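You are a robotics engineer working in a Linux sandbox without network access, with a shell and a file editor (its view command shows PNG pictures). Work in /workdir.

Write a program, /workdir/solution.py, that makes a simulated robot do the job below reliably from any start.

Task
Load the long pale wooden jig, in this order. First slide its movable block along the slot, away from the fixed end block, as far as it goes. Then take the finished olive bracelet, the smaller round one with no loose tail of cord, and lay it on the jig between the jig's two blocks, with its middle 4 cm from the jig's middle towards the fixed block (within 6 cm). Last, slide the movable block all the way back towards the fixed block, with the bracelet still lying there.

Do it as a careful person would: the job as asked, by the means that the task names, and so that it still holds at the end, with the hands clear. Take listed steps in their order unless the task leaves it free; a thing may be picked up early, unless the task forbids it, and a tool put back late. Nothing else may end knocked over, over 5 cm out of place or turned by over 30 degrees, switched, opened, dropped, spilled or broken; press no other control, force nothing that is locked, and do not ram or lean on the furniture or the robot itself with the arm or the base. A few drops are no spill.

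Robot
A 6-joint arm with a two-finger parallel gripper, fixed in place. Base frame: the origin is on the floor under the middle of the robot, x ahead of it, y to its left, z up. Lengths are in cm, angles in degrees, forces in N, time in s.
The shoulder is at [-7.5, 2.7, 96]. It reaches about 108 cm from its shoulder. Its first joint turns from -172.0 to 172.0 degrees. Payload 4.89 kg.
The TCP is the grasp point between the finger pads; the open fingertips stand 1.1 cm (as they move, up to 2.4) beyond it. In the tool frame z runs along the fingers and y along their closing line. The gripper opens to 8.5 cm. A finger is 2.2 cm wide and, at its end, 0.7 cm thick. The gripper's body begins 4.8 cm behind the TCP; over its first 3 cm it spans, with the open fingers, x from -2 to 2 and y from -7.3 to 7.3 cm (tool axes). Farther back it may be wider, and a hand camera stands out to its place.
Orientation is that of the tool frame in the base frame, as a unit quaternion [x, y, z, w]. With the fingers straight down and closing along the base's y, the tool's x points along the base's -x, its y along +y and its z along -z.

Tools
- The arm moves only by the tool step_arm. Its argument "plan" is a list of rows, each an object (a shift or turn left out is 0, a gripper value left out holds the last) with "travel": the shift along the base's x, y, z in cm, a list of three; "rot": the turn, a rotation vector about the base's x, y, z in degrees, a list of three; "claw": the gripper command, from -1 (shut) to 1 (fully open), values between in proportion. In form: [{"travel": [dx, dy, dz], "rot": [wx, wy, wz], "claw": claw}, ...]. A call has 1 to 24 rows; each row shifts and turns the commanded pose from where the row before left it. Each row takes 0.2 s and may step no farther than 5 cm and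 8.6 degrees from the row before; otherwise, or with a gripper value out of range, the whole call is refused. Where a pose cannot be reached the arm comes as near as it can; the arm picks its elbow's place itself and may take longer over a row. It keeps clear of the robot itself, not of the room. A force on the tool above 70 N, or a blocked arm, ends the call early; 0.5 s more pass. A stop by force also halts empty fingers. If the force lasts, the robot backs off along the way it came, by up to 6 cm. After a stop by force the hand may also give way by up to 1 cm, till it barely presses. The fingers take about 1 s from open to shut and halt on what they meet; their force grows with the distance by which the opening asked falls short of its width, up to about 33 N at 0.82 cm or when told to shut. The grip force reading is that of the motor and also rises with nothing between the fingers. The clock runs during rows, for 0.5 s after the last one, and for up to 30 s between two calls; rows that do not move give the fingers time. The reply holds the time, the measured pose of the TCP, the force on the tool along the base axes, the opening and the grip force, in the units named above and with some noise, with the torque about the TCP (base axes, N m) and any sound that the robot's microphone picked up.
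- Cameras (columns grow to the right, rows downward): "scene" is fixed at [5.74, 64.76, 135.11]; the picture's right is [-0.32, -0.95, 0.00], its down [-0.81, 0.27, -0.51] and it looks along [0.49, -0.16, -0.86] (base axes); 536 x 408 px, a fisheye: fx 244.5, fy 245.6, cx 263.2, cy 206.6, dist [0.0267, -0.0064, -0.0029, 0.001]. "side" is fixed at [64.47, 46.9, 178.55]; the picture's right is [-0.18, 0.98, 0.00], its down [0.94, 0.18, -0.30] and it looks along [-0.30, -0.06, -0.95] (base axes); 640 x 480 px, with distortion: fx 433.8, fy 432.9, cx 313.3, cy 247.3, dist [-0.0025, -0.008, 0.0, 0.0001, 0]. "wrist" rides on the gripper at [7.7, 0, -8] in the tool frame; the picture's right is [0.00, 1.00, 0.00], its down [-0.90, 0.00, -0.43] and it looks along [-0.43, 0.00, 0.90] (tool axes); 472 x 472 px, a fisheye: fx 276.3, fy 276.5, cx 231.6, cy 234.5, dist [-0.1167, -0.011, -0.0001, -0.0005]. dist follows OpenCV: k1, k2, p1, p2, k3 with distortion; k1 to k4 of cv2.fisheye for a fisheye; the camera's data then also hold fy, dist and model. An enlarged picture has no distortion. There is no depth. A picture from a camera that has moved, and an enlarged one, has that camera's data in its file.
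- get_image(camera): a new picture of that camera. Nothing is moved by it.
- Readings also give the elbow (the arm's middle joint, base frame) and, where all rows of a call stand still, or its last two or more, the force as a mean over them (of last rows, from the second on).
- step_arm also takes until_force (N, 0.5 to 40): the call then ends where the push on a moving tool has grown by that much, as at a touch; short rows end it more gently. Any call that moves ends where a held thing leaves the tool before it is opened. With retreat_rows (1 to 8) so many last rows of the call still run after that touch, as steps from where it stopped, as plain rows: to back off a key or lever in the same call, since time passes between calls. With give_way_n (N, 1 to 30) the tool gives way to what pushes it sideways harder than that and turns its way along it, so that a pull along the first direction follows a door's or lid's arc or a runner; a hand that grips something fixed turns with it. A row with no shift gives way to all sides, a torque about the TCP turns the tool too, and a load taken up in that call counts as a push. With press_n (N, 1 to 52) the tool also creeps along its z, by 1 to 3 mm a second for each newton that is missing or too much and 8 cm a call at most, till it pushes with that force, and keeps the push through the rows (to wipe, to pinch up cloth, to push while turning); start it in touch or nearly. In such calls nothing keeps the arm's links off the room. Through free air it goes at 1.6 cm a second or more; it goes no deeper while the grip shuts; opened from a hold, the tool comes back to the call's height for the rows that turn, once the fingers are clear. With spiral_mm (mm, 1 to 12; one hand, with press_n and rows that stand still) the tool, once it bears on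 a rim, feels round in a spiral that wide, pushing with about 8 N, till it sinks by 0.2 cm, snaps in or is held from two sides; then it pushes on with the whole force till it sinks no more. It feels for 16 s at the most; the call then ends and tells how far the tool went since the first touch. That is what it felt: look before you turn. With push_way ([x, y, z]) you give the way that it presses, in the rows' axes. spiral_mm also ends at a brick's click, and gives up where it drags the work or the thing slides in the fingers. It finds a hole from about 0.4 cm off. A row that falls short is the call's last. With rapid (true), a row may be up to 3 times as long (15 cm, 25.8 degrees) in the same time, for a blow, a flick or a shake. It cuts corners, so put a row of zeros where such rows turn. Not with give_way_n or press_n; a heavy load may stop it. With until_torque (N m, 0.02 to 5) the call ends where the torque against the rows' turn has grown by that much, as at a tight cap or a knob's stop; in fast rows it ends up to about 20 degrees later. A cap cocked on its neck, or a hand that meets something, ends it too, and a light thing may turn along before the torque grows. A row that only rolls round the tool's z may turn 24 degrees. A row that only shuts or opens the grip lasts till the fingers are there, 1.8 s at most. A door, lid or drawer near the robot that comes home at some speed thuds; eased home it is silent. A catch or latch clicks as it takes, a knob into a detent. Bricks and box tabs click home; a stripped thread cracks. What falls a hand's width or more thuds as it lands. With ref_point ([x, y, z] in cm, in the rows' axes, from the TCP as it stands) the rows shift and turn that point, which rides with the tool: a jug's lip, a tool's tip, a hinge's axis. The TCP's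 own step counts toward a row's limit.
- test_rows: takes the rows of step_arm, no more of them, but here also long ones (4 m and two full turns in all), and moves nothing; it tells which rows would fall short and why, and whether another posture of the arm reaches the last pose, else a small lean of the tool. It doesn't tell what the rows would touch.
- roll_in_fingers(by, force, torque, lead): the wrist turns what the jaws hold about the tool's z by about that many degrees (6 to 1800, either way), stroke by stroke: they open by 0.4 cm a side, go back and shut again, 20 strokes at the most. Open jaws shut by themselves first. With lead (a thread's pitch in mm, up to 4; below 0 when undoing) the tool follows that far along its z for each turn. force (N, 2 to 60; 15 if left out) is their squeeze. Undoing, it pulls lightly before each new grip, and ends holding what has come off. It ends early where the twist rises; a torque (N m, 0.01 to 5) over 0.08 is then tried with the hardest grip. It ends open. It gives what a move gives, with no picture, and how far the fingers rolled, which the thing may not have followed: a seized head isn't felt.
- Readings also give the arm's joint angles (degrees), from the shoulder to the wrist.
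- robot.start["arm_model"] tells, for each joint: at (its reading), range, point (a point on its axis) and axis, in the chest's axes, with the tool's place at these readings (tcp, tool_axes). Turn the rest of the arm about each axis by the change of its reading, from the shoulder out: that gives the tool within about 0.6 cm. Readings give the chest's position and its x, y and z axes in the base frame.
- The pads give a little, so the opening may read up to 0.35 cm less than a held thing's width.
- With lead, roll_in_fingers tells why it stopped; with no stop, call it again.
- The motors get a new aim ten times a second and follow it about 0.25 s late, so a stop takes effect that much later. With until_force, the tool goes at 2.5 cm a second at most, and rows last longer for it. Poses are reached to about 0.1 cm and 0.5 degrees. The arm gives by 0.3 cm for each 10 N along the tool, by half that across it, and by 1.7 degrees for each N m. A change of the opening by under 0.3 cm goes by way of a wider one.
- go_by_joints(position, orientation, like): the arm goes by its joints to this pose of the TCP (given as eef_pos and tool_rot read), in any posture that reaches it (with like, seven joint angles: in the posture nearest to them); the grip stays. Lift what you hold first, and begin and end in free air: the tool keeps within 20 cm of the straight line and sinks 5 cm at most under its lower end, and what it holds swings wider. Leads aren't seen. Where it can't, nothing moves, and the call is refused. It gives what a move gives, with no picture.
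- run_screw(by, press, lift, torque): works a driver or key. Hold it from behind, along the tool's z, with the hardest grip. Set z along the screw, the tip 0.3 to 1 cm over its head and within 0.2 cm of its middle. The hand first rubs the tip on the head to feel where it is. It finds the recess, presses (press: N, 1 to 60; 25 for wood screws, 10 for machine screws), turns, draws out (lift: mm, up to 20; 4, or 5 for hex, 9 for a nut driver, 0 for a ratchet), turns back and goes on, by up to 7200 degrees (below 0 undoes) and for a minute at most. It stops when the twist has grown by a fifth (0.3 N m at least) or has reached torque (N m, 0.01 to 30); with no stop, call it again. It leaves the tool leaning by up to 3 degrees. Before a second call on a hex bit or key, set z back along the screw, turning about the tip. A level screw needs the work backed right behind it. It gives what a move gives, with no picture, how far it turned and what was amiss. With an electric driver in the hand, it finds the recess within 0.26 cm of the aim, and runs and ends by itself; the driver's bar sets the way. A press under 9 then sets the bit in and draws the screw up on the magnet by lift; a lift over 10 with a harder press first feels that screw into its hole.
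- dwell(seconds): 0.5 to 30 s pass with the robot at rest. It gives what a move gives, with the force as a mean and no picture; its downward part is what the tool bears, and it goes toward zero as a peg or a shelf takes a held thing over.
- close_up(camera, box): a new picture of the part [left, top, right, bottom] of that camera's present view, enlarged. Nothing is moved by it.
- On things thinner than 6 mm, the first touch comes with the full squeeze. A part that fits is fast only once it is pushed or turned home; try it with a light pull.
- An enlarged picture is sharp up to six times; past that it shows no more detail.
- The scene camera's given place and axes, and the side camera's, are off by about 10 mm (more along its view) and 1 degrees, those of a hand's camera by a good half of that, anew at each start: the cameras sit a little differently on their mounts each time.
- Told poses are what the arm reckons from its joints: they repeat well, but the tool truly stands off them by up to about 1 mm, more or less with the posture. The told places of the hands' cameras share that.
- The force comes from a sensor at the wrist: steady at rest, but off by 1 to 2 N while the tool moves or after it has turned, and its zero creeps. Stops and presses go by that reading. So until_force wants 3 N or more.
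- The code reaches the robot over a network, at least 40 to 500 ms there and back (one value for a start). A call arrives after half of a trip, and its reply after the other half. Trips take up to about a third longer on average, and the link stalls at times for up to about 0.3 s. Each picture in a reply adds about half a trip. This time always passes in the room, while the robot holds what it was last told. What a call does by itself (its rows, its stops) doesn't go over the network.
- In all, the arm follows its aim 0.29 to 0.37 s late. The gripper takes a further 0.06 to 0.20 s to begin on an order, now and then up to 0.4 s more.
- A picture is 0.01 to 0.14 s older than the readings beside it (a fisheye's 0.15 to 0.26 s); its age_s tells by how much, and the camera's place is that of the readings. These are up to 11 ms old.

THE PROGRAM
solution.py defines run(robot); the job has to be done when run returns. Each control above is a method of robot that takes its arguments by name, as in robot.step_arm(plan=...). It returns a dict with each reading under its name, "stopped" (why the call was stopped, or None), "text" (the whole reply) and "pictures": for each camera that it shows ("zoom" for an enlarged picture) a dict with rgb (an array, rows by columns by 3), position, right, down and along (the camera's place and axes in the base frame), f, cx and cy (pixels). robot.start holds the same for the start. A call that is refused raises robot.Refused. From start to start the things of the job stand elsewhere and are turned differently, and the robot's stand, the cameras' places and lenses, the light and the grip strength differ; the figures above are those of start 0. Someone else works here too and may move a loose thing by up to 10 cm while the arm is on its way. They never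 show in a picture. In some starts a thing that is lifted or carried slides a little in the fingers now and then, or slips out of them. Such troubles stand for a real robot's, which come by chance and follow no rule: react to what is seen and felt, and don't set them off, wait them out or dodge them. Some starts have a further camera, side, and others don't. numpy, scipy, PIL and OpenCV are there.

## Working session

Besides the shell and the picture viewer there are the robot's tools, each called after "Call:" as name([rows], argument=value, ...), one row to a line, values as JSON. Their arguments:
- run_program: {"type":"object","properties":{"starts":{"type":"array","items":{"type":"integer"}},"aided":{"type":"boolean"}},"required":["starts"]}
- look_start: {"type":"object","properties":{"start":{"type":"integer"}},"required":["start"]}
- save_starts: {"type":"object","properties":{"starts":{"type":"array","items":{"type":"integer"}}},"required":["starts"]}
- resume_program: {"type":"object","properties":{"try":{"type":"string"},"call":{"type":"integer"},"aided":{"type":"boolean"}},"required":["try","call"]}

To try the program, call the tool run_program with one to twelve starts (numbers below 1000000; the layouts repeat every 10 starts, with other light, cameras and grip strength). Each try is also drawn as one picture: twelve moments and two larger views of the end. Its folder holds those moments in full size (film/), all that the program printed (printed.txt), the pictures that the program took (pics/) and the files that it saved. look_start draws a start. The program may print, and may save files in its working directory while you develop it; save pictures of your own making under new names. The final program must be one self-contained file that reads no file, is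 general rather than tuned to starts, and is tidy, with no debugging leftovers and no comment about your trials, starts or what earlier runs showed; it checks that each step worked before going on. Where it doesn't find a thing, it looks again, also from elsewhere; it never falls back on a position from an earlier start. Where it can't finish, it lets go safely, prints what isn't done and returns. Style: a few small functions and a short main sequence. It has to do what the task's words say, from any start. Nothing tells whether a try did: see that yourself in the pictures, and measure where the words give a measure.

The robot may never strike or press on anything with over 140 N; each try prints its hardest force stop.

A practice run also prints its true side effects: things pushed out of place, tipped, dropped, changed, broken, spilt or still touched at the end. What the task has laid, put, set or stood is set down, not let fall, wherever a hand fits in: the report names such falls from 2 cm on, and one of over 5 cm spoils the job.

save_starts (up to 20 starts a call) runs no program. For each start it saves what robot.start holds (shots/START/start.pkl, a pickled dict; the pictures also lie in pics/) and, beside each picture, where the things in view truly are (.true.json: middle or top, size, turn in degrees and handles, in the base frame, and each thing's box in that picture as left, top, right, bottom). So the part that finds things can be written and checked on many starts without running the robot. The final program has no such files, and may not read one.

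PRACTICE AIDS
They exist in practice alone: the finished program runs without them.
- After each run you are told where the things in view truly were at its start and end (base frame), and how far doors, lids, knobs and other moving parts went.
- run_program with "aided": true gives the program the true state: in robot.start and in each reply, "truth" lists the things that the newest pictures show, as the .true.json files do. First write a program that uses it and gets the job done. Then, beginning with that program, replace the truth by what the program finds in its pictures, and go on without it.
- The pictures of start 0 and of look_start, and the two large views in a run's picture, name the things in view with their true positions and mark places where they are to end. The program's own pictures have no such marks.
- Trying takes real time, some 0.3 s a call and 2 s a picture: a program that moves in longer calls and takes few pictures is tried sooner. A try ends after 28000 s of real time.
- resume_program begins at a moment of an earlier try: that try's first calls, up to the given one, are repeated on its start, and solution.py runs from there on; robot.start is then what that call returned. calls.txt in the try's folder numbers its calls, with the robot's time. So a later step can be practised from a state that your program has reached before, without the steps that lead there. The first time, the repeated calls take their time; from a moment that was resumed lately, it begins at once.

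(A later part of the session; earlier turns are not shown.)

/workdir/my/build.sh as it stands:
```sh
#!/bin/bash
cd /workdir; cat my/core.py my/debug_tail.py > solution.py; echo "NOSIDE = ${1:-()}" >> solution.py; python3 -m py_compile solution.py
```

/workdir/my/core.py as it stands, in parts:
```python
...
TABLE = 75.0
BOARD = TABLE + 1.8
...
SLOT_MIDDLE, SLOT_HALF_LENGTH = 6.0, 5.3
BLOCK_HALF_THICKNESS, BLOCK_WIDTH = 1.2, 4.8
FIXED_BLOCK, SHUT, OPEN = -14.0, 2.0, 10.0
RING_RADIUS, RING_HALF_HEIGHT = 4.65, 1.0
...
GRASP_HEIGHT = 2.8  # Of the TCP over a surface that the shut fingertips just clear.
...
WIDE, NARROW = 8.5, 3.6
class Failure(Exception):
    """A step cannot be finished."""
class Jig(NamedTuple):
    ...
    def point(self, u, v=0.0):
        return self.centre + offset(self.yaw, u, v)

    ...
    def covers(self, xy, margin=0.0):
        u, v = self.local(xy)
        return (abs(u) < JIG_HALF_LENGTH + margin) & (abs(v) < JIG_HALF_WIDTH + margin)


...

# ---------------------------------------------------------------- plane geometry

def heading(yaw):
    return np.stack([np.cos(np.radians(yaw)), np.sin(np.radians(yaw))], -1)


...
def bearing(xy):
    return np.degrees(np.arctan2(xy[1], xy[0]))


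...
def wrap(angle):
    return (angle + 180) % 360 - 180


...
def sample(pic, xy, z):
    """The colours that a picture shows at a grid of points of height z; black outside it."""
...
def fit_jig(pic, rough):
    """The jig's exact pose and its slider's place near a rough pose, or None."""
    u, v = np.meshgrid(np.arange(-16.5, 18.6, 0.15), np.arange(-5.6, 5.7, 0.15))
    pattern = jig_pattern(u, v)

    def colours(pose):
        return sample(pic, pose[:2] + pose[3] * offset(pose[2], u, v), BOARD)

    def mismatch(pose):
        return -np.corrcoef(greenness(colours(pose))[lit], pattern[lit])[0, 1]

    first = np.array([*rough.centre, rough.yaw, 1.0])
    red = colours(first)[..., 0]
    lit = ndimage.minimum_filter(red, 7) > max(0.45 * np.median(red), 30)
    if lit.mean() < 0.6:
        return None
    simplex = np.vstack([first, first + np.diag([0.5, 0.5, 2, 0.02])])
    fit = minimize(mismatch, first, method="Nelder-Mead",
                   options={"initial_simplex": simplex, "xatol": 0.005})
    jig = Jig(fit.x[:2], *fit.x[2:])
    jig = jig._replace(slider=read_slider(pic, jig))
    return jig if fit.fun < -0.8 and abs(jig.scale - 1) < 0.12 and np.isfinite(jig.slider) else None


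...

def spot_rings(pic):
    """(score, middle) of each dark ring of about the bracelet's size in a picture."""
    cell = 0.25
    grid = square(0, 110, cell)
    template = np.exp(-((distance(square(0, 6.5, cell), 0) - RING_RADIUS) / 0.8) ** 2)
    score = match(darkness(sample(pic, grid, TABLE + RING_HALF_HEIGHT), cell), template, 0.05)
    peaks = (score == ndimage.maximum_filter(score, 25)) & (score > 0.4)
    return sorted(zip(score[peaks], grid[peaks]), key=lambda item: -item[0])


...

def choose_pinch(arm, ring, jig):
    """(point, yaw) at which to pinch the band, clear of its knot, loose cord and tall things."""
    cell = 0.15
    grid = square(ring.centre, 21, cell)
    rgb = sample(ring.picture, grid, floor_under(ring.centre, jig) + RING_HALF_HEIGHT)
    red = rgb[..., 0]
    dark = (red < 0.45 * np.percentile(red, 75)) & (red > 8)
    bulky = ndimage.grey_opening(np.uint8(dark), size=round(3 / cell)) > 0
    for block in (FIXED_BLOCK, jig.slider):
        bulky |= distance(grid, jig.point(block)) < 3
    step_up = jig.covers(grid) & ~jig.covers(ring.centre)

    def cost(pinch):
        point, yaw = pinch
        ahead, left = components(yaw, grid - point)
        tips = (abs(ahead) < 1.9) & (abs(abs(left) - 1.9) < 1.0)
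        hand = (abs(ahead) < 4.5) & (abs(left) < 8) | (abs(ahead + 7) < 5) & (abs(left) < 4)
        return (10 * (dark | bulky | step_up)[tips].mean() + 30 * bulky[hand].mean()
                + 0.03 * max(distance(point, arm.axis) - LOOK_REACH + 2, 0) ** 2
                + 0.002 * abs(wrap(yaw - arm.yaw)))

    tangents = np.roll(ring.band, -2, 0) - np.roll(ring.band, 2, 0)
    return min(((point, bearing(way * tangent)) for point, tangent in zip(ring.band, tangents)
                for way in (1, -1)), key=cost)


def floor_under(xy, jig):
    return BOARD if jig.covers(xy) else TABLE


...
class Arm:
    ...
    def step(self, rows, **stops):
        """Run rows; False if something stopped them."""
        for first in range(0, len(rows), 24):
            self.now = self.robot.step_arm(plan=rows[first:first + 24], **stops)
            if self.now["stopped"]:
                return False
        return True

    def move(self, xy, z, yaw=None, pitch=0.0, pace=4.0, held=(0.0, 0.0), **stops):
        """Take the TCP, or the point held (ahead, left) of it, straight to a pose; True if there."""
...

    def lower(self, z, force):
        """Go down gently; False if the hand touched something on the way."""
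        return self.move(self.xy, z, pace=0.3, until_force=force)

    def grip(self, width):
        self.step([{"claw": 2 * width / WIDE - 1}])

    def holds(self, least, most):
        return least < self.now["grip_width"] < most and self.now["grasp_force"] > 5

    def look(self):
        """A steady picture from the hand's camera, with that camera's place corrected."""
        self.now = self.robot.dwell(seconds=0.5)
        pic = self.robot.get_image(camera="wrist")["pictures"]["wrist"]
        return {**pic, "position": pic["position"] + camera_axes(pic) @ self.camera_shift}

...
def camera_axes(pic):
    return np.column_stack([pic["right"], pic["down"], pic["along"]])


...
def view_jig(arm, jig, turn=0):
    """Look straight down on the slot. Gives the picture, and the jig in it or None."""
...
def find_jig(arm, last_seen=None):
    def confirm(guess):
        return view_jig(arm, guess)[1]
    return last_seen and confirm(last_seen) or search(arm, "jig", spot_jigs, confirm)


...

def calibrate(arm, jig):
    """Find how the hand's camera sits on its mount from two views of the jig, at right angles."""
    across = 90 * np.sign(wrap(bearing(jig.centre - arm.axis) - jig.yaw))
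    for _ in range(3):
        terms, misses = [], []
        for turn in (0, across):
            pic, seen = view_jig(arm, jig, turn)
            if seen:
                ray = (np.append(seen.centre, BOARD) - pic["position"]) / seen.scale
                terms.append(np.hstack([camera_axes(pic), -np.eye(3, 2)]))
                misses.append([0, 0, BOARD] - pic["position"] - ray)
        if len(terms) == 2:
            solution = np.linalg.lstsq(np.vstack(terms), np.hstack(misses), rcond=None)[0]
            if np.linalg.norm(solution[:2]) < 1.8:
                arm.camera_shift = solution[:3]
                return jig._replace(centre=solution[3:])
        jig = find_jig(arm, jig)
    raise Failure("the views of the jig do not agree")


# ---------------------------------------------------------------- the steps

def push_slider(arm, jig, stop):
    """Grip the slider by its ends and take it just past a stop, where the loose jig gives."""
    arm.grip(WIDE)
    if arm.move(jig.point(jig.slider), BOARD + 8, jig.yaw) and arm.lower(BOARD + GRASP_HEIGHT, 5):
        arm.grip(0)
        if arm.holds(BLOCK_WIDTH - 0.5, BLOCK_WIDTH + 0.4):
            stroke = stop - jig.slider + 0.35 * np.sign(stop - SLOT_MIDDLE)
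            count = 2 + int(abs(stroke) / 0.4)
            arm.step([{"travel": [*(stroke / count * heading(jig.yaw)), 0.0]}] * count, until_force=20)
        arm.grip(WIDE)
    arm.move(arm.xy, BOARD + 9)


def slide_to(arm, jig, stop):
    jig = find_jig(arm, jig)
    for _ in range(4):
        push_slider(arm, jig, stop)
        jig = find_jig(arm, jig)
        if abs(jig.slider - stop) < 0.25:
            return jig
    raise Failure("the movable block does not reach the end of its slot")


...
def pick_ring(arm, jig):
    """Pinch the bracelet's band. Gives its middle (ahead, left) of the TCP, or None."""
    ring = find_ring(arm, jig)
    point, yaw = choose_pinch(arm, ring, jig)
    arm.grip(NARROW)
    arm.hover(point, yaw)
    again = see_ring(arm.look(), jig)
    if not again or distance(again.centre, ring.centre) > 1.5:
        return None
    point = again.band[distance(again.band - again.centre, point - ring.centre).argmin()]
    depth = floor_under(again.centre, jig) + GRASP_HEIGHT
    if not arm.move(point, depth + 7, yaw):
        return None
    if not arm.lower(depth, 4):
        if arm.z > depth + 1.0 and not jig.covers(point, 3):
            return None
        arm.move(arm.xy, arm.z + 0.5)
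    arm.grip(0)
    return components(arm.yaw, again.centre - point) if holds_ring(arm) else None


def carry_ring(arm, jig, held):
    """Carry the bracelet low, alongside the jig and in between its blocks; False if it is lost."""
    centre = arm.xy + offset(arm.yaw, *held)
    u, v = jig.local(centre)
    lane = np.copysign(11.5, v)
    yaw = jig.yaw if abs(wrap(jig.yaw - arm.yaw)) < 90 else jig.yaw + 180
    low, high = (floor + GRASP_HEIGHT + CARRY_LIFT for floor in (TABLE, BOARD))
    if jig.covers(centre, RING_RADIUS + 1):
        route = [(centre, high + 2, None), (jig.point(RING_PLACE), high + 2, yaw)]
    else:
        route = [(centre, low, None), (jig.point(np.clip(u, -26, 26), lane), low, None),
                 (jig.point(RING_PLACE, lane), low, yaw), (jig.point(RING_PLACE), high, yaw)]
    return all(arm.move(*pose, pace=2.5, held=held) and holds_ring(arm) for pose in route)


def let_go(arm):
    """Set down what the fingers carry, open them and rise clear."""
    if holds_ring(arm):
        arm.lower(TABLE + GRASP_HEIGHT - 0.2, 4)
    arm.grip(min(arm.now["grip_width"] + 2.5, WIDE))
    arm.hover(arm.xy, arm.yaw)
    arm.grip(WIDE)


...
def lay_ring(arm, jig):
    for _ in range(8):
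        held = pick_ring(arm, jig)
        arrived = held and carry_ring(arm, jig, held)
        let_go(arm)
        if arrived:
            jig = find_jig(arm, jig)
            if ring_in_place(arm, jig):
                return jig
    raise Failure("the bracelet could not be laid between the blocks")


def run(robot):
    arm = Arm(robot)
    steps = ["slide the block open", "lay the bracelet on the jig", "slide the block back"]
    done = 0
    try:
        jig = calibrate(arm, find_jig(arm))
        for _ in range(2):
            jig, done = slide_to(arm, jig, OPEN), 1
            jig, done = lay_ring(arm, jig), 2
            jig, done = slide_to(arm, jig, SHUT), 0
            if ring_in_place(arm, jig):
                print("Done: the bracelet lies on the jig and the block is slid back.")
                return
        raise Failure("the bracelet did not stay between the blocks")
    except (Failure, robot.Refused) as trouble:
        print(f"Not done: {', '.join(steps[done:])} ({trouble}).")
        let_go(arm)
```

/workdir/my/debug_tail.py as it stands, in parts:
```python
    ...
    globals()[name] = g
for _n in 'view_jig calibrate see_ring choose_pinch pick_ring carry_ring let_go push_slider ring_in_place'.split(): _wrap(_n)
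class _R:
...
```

View /workdir/my/m.png

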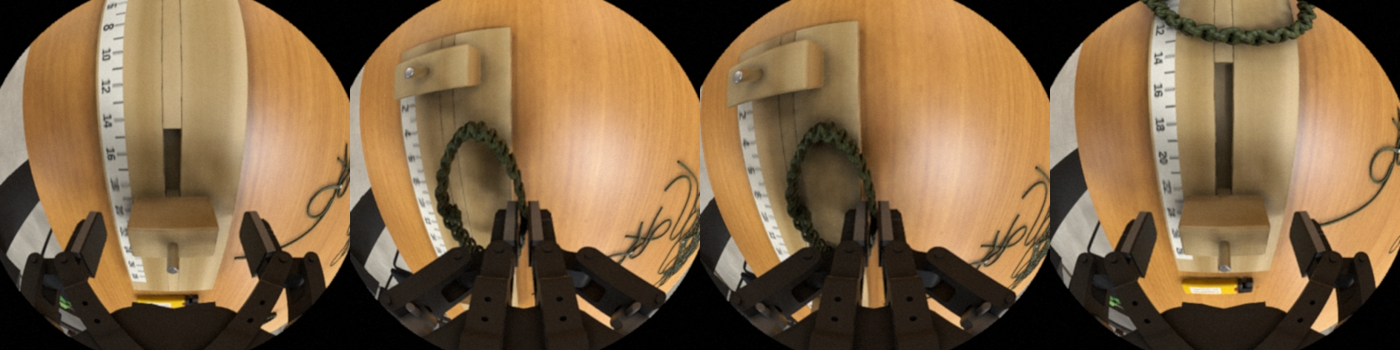

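```bash
cd /workdir; python3 - <<'EOF'
s=open('my/core.py').read()
def rep(a,b):
    global s
    assert s.count(a)==1,(s.count(a),a)
    s=s.replace(a,b)
def repfn(name,nxt,new):
    global s
    i=s.index(f'def {name}('); j=s.index(nxt,i)
    s=s[:i]+new+s[j:]
repfn('read_slider','def spot_rings','''def slot_shows(pic, jig, along):
    """For each u, whether the dark slot is seen there."""
    u, v = np.meshgrid(along, np.linspace(-1.5, 1.5, 31))
    red = sample(pic, jig.point(jig.scale * u, jig.scale * v), BOARD)[..., 0]
    red = ndimage.uniform_filter1d(red, 5, axis=0)
    return red[12:19].min(0) < 0.68 * (red[0] + red[-1]) / 2


def read_slider(pic, jig):
    """The slider's u, from the longer stretch of slot beside it as seen from over the slot."""
    cell = 0.05
    along = np.arange(-SLOT_HALF_LENGTH - 0.3, SLOT_HALF_LENGTH + 0.31, cell)
    stretches, count = ndimage.label(slot_shows(pic, jig, SLOT_MIDDLE + along))
    if not count:
        return np.nan
    longest = along[stretches == 1 + np.bincount(stretches)[1:].argmax()]
    shift = max(cell * len(longest) - SLOT_HALF_LENGTH + BLOCK_HALF_THICKNESS, 0)
    return SLOT_MIDDLE - np.sign(longest.mean()) * shift


def jig_stayed(pic, jig):
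    """Whether a picture from close by shows the slot's free end where it was."""
    outward = -1 if jig.slider > SHUT + 2 else 1
    end, near = SLOT_MIDDLE + outward * SLOT_HALF_LENGTH, outward * np.linspace(0.7, 1.3, 4)
    return slot_shows(pic, jig, end - near).all() and not slot_shows(pic, jig, end + near).all()


''')
rep('''def choose_pinch(''','''def ring_stayed(pic, ring, floor):
    """Whether a picture from close by is dark where the bracelet's band was."""
    circles = ring.centre + np.multiply.outer([0.9, 1.0, 1.1, 1.5], ring.band - ring.centre)
    red = sample(pic, circles, floor + RING_HALF_HEIGHT)[..., 0]
    return np.mean(red[:3].min(0) < 0.55 * np.percentile(red[3], 85)) > 0.8


def choose_pinch(''')
repfn('calibrate','# ------','''def calibrate(arm, jig):
    """Find how the hand's camera sits on its mount from views of the jig at right angles."""
    for _ in range(3):
        across = np.copysign(90, wrap(bearing(jig.centre - arm.axis) - jig.yaw))
        views = [view_jig(arm, jig, turn) for turn in (0, across, 0)]
        if all(seen for _, seen in views):
            terms = np.vstack([np.hstack([camera_axes(pic), -np.eye(3, 2)]) for pic, _ in views])
            misses = np.hstack([[0, 0, BOARD] - middle_by_size(pic, seen) for pic, seen in views])
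            solution = np.linalg.lstsq(terms, misses, rcond=None)[0]
            if abs(terms @ solution - misses).max() < 0.6:
                arm.camera_shift = solution[:3]
                return jig._replace(centre=solution[3:])
        jig = find_jig(arm, jig)
    raise Failure("the views of the jig do not agree")


def middle_by_size(pic, jig):
    """Where the board's middle is in space, going by how large it looks."""
    return pic["position"] + (np.append(jig.centre, BOARD) - pic["position"]) / jig.scale


''')
repfn('push_slider','def slide_to','''def push_slider(arm, jig, stop):
    """Grip the slider by its ends and take it just past a stop, where the loose jig gives."""
    if (arm.move(jig.point(jig.slider), BOARD + 8, jig.yaw) and jig_stayed(arm.look(), jig)
            and arm.lower(BOARD + GRASP_HEIGHT) and jig_stayed(arm.look(), jig)):
        arm.grip(0)
        if arm.holds(BLOCK_WIDTH - 0.5, BLOCK_WIDTH + 0.4):
            stroke = stop - jig.slider + 0.35 * np.sign(stop - SLOT_MIDDLE)
            count = 2 + int(abs(stroke) / 0.4)
            arm.step([{"travel": [*(stroke / count * heading(jig.yaw)), 0.0]}] * count, until_force=20)
        arm.grip(WIDE)


''')
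rep('''    def lower(self, z, force):''','''    def lower(self, z):''')
rep('pace=0.3, until_force=force)','pace=0.3, until_force=4)')
rep('''    depth = floor_under(again.centre, jig) + GRASP_HEIGHT
    if not arm.move(point, depth + 7, yaw):
        return None
    if not arm.lower(depth, 4):
        if arm.z > depth + 1.0 and not jig.covers(point, 3):
            return None
        arm.move(arm.xy, arm.z + 0.5)
    arm.grip(0)
''','''    floor = floor_under(again.centre, jig)
    if not (arm.move(point, floor + 9.5, yaw) and ring_stayed(arm.look(), again, floor)):
        return None
    if not arm.lower(floor + GRASP_HEIGHT):
        if arm.z > floor + GRASP_HEIGHT + 1.0 and not jig.covers(point, 3):
            return None
        arm.move(arm.xy, arm.z + 0.5)
    if not ring_stayed(arm.look(), again, floor):
        return None
    arm.grip(0)
''')
rep('''    yaw = jig.yaw if abs(wrap(jig.yaw - arm.yaw)) < 90 else jig.yaw + 180
''','''    yaw = jig.yaw + 180  # The fingers end beside the blocks' line and the camera over the slot.
''')
rep('arm.lower(TABLE + GRASP_HEIGHT - 0.2, 4)','arm.lower(TABLE + GRASP_HEIGHT - 0.2)')
rep('''        arrived = held and carry_ring(arm, jig, held)
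        let_go(arm)
''','''        arrived = held and carry_ring(arm, jig, held)
        if arrived and not jig_stayed(arm.look(), jig):
            print("JIG MOVED DURING CARRY")
        let_go(arm)
''')
rep('''        jig = calibrate(arm, find_jig(arm))''','''        arm.grip(WIDE)
        jig = calibrate(arm, find_jig(arm))''')
open('my/core.py','w').write(s)
d=open('my/debug_tail.py').read()
d=d.replace("ring_in_place'.split()","ring_in_place jig_stayed ring_stayed'.split()")
open('my/debug_tail.py','w').write(d)
EOF
my/build.sh "('side',)"
```

```text
(no output)
```

Call:
run_program(starts=[30,31,32,33,34,35,36,37], aided=true)

```text
start 30: the program ran to its end; ended at 133 s after 84 calls; force stops 0; side effects: none; picture: runs/007_start30/film.png
truly, at the start (base frame, cm): jig slider middle [24.7, 55.9, 78.3], slid to 4.0 (shut 0.0, open 8.0); finished olive bracelet middle [68.7, 42.4, 75.9], turned 52.0 degrees; bracelet jig middle [20.5, 60.1, 78.4], turned -45.0 degrees; yellow lighter middle [35.9, 43.7, 75.6], turned -132.0 degrees; lighter button middle [37.8, 46.8, 75.5], slid to -0.0 (shut 0.0, open 0.4); length of olive paracord middle [37.4, 63.8, 75.2]; length of olive paracord middle [36.8, 66.1, 75.2]; length of olive paracord middle [37.8, 72.5, 75.2]
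truly, at the end (base frame, cm): jig slider middle [21.9, 58.6, 78.3], slid to -0.0 (shut 0.0, open 8.0); finished olive bracelet middle [17.2, 63.7, 77.7], turned 152.0 degrees; bracelet jig middle [20.5, 60.0, 78.4], turned -45.0 degrees; lighter button middle [37.8, 46.8, 75.5], slid to -0.0 (shut 0.0, open 0.4); yellow lighter middle [35.9, 43.7, 75.6], turned -132.0 degrees; length of olive paracord middle [37.4, 63.8, 75.2]; length of olive paracord middle [36.8, 66.1, 75.2]; length of olive paracord middle [37.8, 72.5, 75.2]; length of olive paracord middle [38.5, 79.9, 75.2]; cord offcut middle [55.9, 41.3, 75.2]; cord offcut middle [58.8, 43.6, 75.2]; length of olive paracord middle [52.4, 75.6, 75.2]; length of olive paracord middle [52.2, 80.8, 75.4]; length of olive paracord middle [54.1, 79.8, 75.3]; length of olive paracord middle [52.7, 82.7, 75.4]; length of olive paracord middle [58.2, 77.5, 75.5]
truly, parts that move: jig slider slides from 0 (shut) to 80 (open) mm: 40 at the start, -0 to 80 on the way, -0 at the end; lighter button slides from 0 (shut) to 4 (open) mm: -0 at the start, -0 to -0 on the way, -0 at the end; phone side key slides from 0 (shut) to 2 (open) mm: -0 at the start, -0 to -0 on the way, -0 at the end; counter add key slides from 0 (shut) to 2 (open) mm: -0 at the start, -0 to -0 on the way, -0 at the end; counter clear key slides from 0 (shut) to 2 (open) mm: -0 at the start, -0 to -0 on the way, -0 at the end
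Done: the bracelet lies on the jig and the block is slid back.
{'push_slider': 2, 'pick_ring': 1, 'carry_ring': 1, 'view_jig': 9}

start 31: the program ran to its end; ended at 150 s after 94 calls; force stops 0; side effects: none; picture: runs/007_start31/film.png
truly, at the start (base frame, cm): jig slider middle [24.7, 62.9, 78.3], slid to 4.0 (shut 0.0, open 8.0); finished olive bracelet middle [72.1, 47.5, 75.9], turned -176.0 degrees; bracelet jig middle [20.5, 67.2, 78.4], turned -45.0 degrees; yellow lighter middle [35.9, 50.8, 75.6], turned -132.0 degrees; length of olive paracord middle [37.4, 70.9, 75.2]; length of olive paracord middle [36.8, 73.2, 75.2]; cord offcut middle [55.8, 48.4, 75.2]; length of olive paracord middle [37.7, 79.6, 75.2]; cord offcut middle [58.8, 50.7, 75.2]
truly, at the end (base frame, cm): jig slider middle [17.8, 70.6, 78.3], slid to -0.0 (shut 0.0, open 8.0); finished olive bracelet middle [12.5, 76.0, 77.7], turned -91.0 degrees; bracelet jig middle [16.3, 72.0, 78.4], turned -45.0 degrees; length of olive paracord middle [37.4, 70.9, 75.2]; length of olive paracord middle [36.8, 73.2, 75.2]; lighter button middle [37.8, 53.9, 75.5], slid to -0.0 (shut 0.0, open 0.4); yellow lighter middle [35.9, 50.8, 75.6], turned -132.0 degrees; length of olive paracord middle [37.7, 79.6, 75.2]; length of olive paracord middle [38.4, 87.0, 75.2]; length of olive paracord middle [52.4, 82.7, 75.2]; black buckle tongue middle [17.9, 98.3, 75.4], turned 25.0 degrees; cord offcut middle [55.8, 48.4, 75.2]; black buckle middle [17.2, 99.8, 75.4], turned 25.0 degrees; length of olive paracord middle [52.2, 87.9, 75.4]; cord offcut middle [58.8, 50.7, 75.2]; length of olive paracord middle [54.1, 86.9, 75.3]
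truly, parts that move: jig slider slides from 0 (shut) to 80 (open) mm: 40 at the start, -0 to 80 on the way, -0 at the end; lighter button slides from 0 (shut) to 4 (open) mm: -0 at the start, -0 to -0 on the way, -0 at the end; phone side key slides from 0 (shut) to 2 (open) mm: -0 at the start, -0 to -0 on the way, -0 at the end
Done: the bracelet lies on the jig and the block is slid back.
{'push_slider': 3, 'pick_ring': 1, 'carry_ring': 1, 'view_jig': 10}

start 32: the program ran to its end; ended at 123 s after 84 calls; force stops 0; side effects: none; picture: runs/007_start32/film.png
truly, at the start (base frame, cm): jig slider middle [24.7, 62.9, 78.3], slid to 4.0 (shut 0.0, open 8.0); finished olive bracelet middle [71.9, 51.9, 75.9], turned -84.0 degrees; bracelet jig middle [20.5, 67.2, 78.4], turned -45.0 degrees; yellow lighter middle [35.9, 50.8, 75.6], turned -132.0 degrees; length of olive paracord middle [37.4, 70.9, 75.2]; length of olive paracord middle [36.8, 73.2, 75.2]; cord offcut middle [55.9, 48.4, 75.2]
truly, at the end (base frame, cm): jig slider middle [22.2, 65.8, 78.3], slid to 0.0 (shut 0.0, open 8.0); finished olive bracelet middle [17.7, 70.1, 77.7], turned 7.0 degrees; bracelet jig middle [20.8, 67.2, 78.4], turned -45.0 degrees; lighter button middle [37.8, 53.9, 75.5], slid to -0.0 (shut 0.0, open 0.4); yellow lighter middle [35.9, 50.8, 75.6], turned -132.0 degrees; length of olive paracord middle [37.4, 70.9, 75.2]; length of olive paracord middle [36.8, 73.2, 75.2]; length of olive paracord middle [37.8, 79.6, 75.2]; length of olive paracord middle [38.5, 87.0, 75.2]; cord offcut middle [55.9, 48.4, 75.2]; cord offcut middle [58.8, 50.7, 75.2]; length of olive paracord middle [52.4, 82.7, 75.2]; length of olive paracord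 middle [52.2, 87.9, 75.4]; length of olive paracord middle [54.1, 86.9, 75.3]; length of olive paracord middle [52.7, 89.8, 75.4]; length of olive paracord middle [52.7, 89.7, 75.4]
truly, parts that move: jig slider slides from 0 (shut) to 80 (open) mm: 40 at the start, -0 to 80 on the way, 0 at the end; lighter button slides from 0 (shut) to 4 (open) mm: -0 at the start, -0 to -0 on the way, -0 at the end; phone side key slides from 0 (shut) to 2 (open) mm: -0 at the start, -0 to -0 on the way, -0 at the end; counter add key slides from 0 (shut) to 2 (open) mm: -0 at the start, -0 to -0 on the way, -0 at the end; counter clear key slides from 0 (shut) to 2 (open) mm: -0 at the start, -0 to -0 on the way, -0 at the end
Done: the bracelet lies on the jig and the block is slid back.
{'push_slider': 2, 'pick_ring': 1, 'carry_ring': 1, 'view_jig': 9}

start 33: the program ran to its end; ended at 126 s after 84 calls; force stops 0; side effects: none; picture: runs/007_start33/film.png
truly, at the start (base frame, cm): jig slider middle [24.7, 62.9, 78.3], slid to 4.0 (shut 0.0, open 8.0); finished olive bracelet middle [76.4, 47.5, 75.9], turned 144.0 degrees; bracelet jig middle [20.5, 67.2, 78.4], turned -45.0 degrees; yellow lighter middle [35.9, 50.8, 75.6], turned -132.0 degrees; length of olive paracord middle [37.4, 70.9, 75.2]; length of olive paracord middle [36.8, 73.2, 75.2]; length of olive paracord middle [37.7, 79.6, 75.2]
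truly, at the end (base frame, cm): jig slider middle [22.1, 65.5, 78.3], slid to 0.0 (shut 0.0, open 8.0); finished olive bracelet middle [17.5, 70.5, 77.7], turned -125.0 degrees; bracelet jig middle [20.7, 67.0, 78.4], turned -45.0 degrees; lighter button middle [37.8, 53.9, 75.5], slid to -0.0 (shut 0.0, open 0.4); yellow lighter middle [35.9, 50.8, 75.6], turned -132.0 degrees; length of olive paracord middle [37.4, 70.9, 75.2]; length of olive paracord middle [36.8, 73.2, 75.2]; length of olive paracord middle [37.7, 79.6, 75.2]; length of olive paracord middle [38.4, 87.0, 75.2]; cord offcut middle [55.8, 48.4, 75.2]; cord offcut middle [58.8, 50.7, 75.2]; length of olive paracord middle [52.4, 82.7, 75.2]; length of olive paracord middle [52.2, 87.9, 75.4]; length of olive paracord middle [54.1, 86.9, 75.3]; length of olive paracord middle [52.6, 89.8, 75.4]; length of olive paracord middle [52.6, 89.7, 75.4]
truly, parts that move: jig slider slides from 0 (shut) to 80 (open) mm: 40 at the start, -0 to 80 on the way, 0 at the end; lighter button slides from 0 (shut) to 4 (open) mm: -0 at the start, -0 to -0 on the way, -0 at the end; phone side key slides from 0 (shut) to 2 (open) mm: -0 at the start, -0 to -0 on the way, -0 at the end; counter add key slides from 0 (shut) to 2 (open) mm: -0 at the start, -0 to -0 on the way, -0 at the end
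Done: the bracelet lies on the jig and the block is slid back.
{'push_slider': 2, 'pick_ring': 1, 'carry_ring': 1, 'view_jig': 9}

start 34: the program ran to its end; ended at 132 s after 84 calls; force stops 0; side effects: none; picture: runs/007_start34/film.png
truly, at the start (base frame, cm): jig slider middle [14.6, 71.9, 78.3], slid to 4.0 (shut 0.0, open 8.0); finished olive bracelet middle [65.9, 59.0, 75.9], turned -31.0 degrees; bracelet jig middle [10.5, 76.3, 78.4], turned -47.0 degrees
truly, at the end (base frame, cm): jig slider middle [11.9, 74.8, 78.3], slid to 0.0 (shut 0.0, open 8.0); finished olive bracelet middle [7.4, 79.8, 77.7], turned 53.0 degrees; bracelet jig middle [10.6, 76.3, 78.4], turned -47.0 degrees; length of olive paracord middle [36.8, 73.2, 75.2]; length of olive paracord middle [37.4, 70.9, 75.2]; length of olive paracord middle [37.7, 79.6, 75.2]; yellow lighter middle [35.9, 50.8, 75.6], turned -132.0 degrees; length of olive paracord middle [38.4, 87.0, 75.2]; black buckle tongue middle [17.9, 98.3, 75.4], turned 25.0 degrees; black buckle middle [17.2, 99.8, 75.4], turned 25.0 degrees; length of olive paracord middle [52.4, 82.7, 75.2]; counter add key middle [7.2, 106.8, 78.7], slid to -0.0 (shut 0.0, open 0.2); length of olive paracord middle [52.2, 87.9, 75.4]; length of olive paracord middle [54.1, 86.9, 75.3]; length of olive paracord middle [52.6, 89.8, 75.4]; length of olive paracord middle [52.6, 89.7, 75.4]
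truly, parts that move: jig slider slides from 0 (shut) to 80 (open) mm: 40 at the start, -0 to 80 on the way, 0 at the end; counter add key slides from 0 (shut) to 2 (open) mm: -0 at the start, -0 to -0 on the way, -0 at the end; counter clear key slides from 0 (shut) to 2 (open) mm: -0 at the start, -0 to -0 on the way, -0 at the end; lighter button slides from 0 (shut) to 4 (open) mm: -0 at the start, -0 to -0 on the way, -0 at the end; black buckle left prong turns from 0 (shut) to 11 (open) degrees: -0 at the start, -0 to -0 on the way, -0 at the end
Done: the bracelet lies on the jig and the block is slid back.
{'push_slider': 2, 'pick_ring': 1, 'carry_ring': 1, 'view_jig': 9}

start 35: the program ran to its end; ended at 139 s after 84 calls; force stops 0; side effects: none; picture: runs/007_start35/film.png
truly, at the start (base frame, cm): jig slider middle [28.3, 59.4, 78.3], slid to 4.0 (shut 0.0, open 8.0); finished olive bracelet middle [70.3, 57.6, 75.9], turned -26.0 degrees; bracelet jig middle [24.0, 63.6, 78.4], turned -45.0 degrees
truly, at the end (base frame, cm): jig slider middle [25.3, 62.1, 78.3], slid to -0.0 (shut 0.0, open 8.0); finished olive bracelet middle [20.8, 66.9, 77.7], turned 48.0 degrees; bracelet jig middle [23.9, 63.6, 78.4], turned -45.0 degrees; lighter button middle [41.3, 50.4, 75.5], slid to -0.0 (shut 0.0, open 0.4); yellow lighter middle [39.4, 47.3, 75.6], turned -132.0 degrees; length of olive paracord middle [40.9, 67.4, 75.2]; length of olive paracord middle [40.4, 69.6, 75.2]; length of olive paracord middle [41.3, 76.0, 75.2]; length of olive paracord middle [42.0, 83.5, 75.2]; cord offcut middle [59.4, 44.9, 75.2]; cord offcut middle [62.3, 47.2, 75.2]; length of olive paracord middle [55.9, 79.2, 75.2]; length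 of olive paracord middle [55.7, 84.3, 75.4]; length of olive paracord middle [57.6, 83.3, 75.3]; length of olive paracord middle [56.2, 86.3, 75.4]; length of olive paracord middle [56.2, 86.2, 75.4]
truly, parts that move: jig slider slides from 0 (shut) to 80 (open) mm: 40 at the start, -0 to 80 on the way, -0 at the end; lighter button slides from 0 (shut) to 4 (open) mm: -0 at the start, -0 to -0 on the way, -0 at the end; counter add key slides from 0 (shut) to 2 (open) mm: -0 at the start, -0 to -0 on the way, -0 at the end; counter clear key slides from 0 (shut) to 2 (open) mm: -0 at the start, -0 to -0 on the way, -0 at the end
Done: the bracelet lies on the jig and the block is slid back.
{'push_slider': 2, 'pick_ring': 1, 'carry_ring': 1, 'view_jig': 9}

start 36: the program ran to its end; ended at 147 s after 87 calls; force stops 0; side effects: none; picture: runs/007_start36/film.png
truly, at the start (base frame, cm): jig slider middle [24.7, 70.0, 78.3], slid to 4.0 (shut 0.0, open 8.0); finished olive bracelet middle [68.0, 62.3, 75.9], turned -114.0 degrees; bracelet jig middle [20.5, 74.2, 78.4], turned -45.0 degrees
truly, at the end (base frame, cm): jig slider middle [22.0, 72.7, 78.3], slid to -0.0 (shut 0.0, open 8.0); finished olive bracelet middle [17.4, 77.4, 77.7], turned 34.0 degrees; bracelet jig middle [20.6, 74.1, 78.4], turned -45.0 degrees; lighter button middle [37.8, 61.0, 75.5], slid to -0.0 (shut 0.0, open 0.4); yellow lighter middle [35.9, 57.9, 75.6], turned -132.0 degrees; length of olive paracord middle [37.4, 78.0, 75.2]; length of olive paracord middle [36.8, 80.2, 75.2]; length of olive paracord middle [37.8, 86.6, 75.2]; length of olive paracord middle [38.5, 94.1, 75.2]; cord offcut middle [55.9, 55.5, 75.2]; cord offcut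 middle [58.8, 57.8, 75.2]; length of olive paracord middle [52.4, 89.8, 75.2]; length of olive paracord middle [52.2, 94.9, 75.4]; length of olive paracord middle [54.1, 93.9, 75.3]; length of olive paracord middle [52.7, 96.9, 75.4]; length of olive paracord middle [52.7, 96.8, 75.4]
truly, parts that move: jig slider slides from 0 (shut) to 80 (open) mm: 40 at the start, -0 to 80 on the way, -0 at the end; lighter button slides from 0 (shut) to 4 (open) mm: -0 at the start, -0 to -0 on the way, -0 at the end; phone side key slides from 0 (shut) to 2 (open) mm: -0 at the start, -0 to -0 on the way, -0 at the end; counter add key slides from 0 (shut) to 2 (open) mm: -0 at the start, -0 to -0 on the way, -0 at the end
Done: the bracelet lies on the jig and the block is slid back.
{'push_slider': 2, 'pick_ring': 1, 'carry_ring': 1, 'view_jig': 9}

start 37: the program ran to its end; ended at 122 s after 87 calls; force stops 0; side effects: none; picture: runs/007_start37/film.png
truly, at the start (base frame, cm): jig slider middle [21.2, 59.4, 78.3], slid to 4.0 (shut 0.0, open 8.0); finished olive bracelet middle [70.4, 45.0, 75.9], turned 9.0 degrees; bracelet jig middle [16.9, 63.6, 78.4], turned -45.0 degrees
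truly, at the end (base frame, cm): jig slider middle [18.4, 62.4, 78.3], slid to -0.0 (shut 0.0, open 8.0); finished olive bracelet middle [13.4, 66.8, 77.7], turned 115.0 degrees; bracelet jig middle [17.0, 63.8, 78.4], turned -45.0 degrees; lighter button middle [34.2, 50.4, 75.5], slid to -0.0 (shut 0.0, open 0.4); yellow lighter middle [32.3, 47.3, 75.6], turned -132.0 degrees; length of olive paracord middle [33.9, 67.4, 75.2]; length of olive paracord middle [33.3, 69.6, 75.2]; length of olive paracord middle [34.2, 76.0, 75.2]; length of olive paracord middle [34.9, 83.5, 75.2]; cord offcut middle [52.3, 44.9, 75.2]; cord offcut middle [55.2, 47.2, 75.2]; length of olive paracord middle [48.9, 79.2, 75.2]; length of olive paracord middle [48.6, 84.3, 75.4]; length of olive paracord middle [50.5, 83.3, 75.3]; length of olive paracord middle [49.1, 86.3, 75.4]; length of olive paracord middle [49.1, 86.2, 75.4]
truly, parts that move: jig slider slides from 0 (shut) to 80 (open) mm: 40 at the start, -0 to 80 on the way, -0 at the end; lighter button slides from 0 (shut) to 4 (open) mm: -0 at the start, -0 to -0 on the way, -0 at the end; phone side key slides from 0 (shut) to 2 (open) mm: -0 at the start, -0 to -0 on the way, -0 at the end; counter add key slides from 0 (shut) to 2 (open) mm: -0 at the start, -0 to -0 on the way, -0 at the end; counter clear key slides from 0 (shut) to 2 (open) mm: -0 at the start, -0 to -0 on the way, -0 at the end
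Done: the bracelet lies on the jig and the block is slid back.
{'push_slider': 2, 'pick_ring': 1, 'carry_ring': 1, 'view_jig': 9}
```

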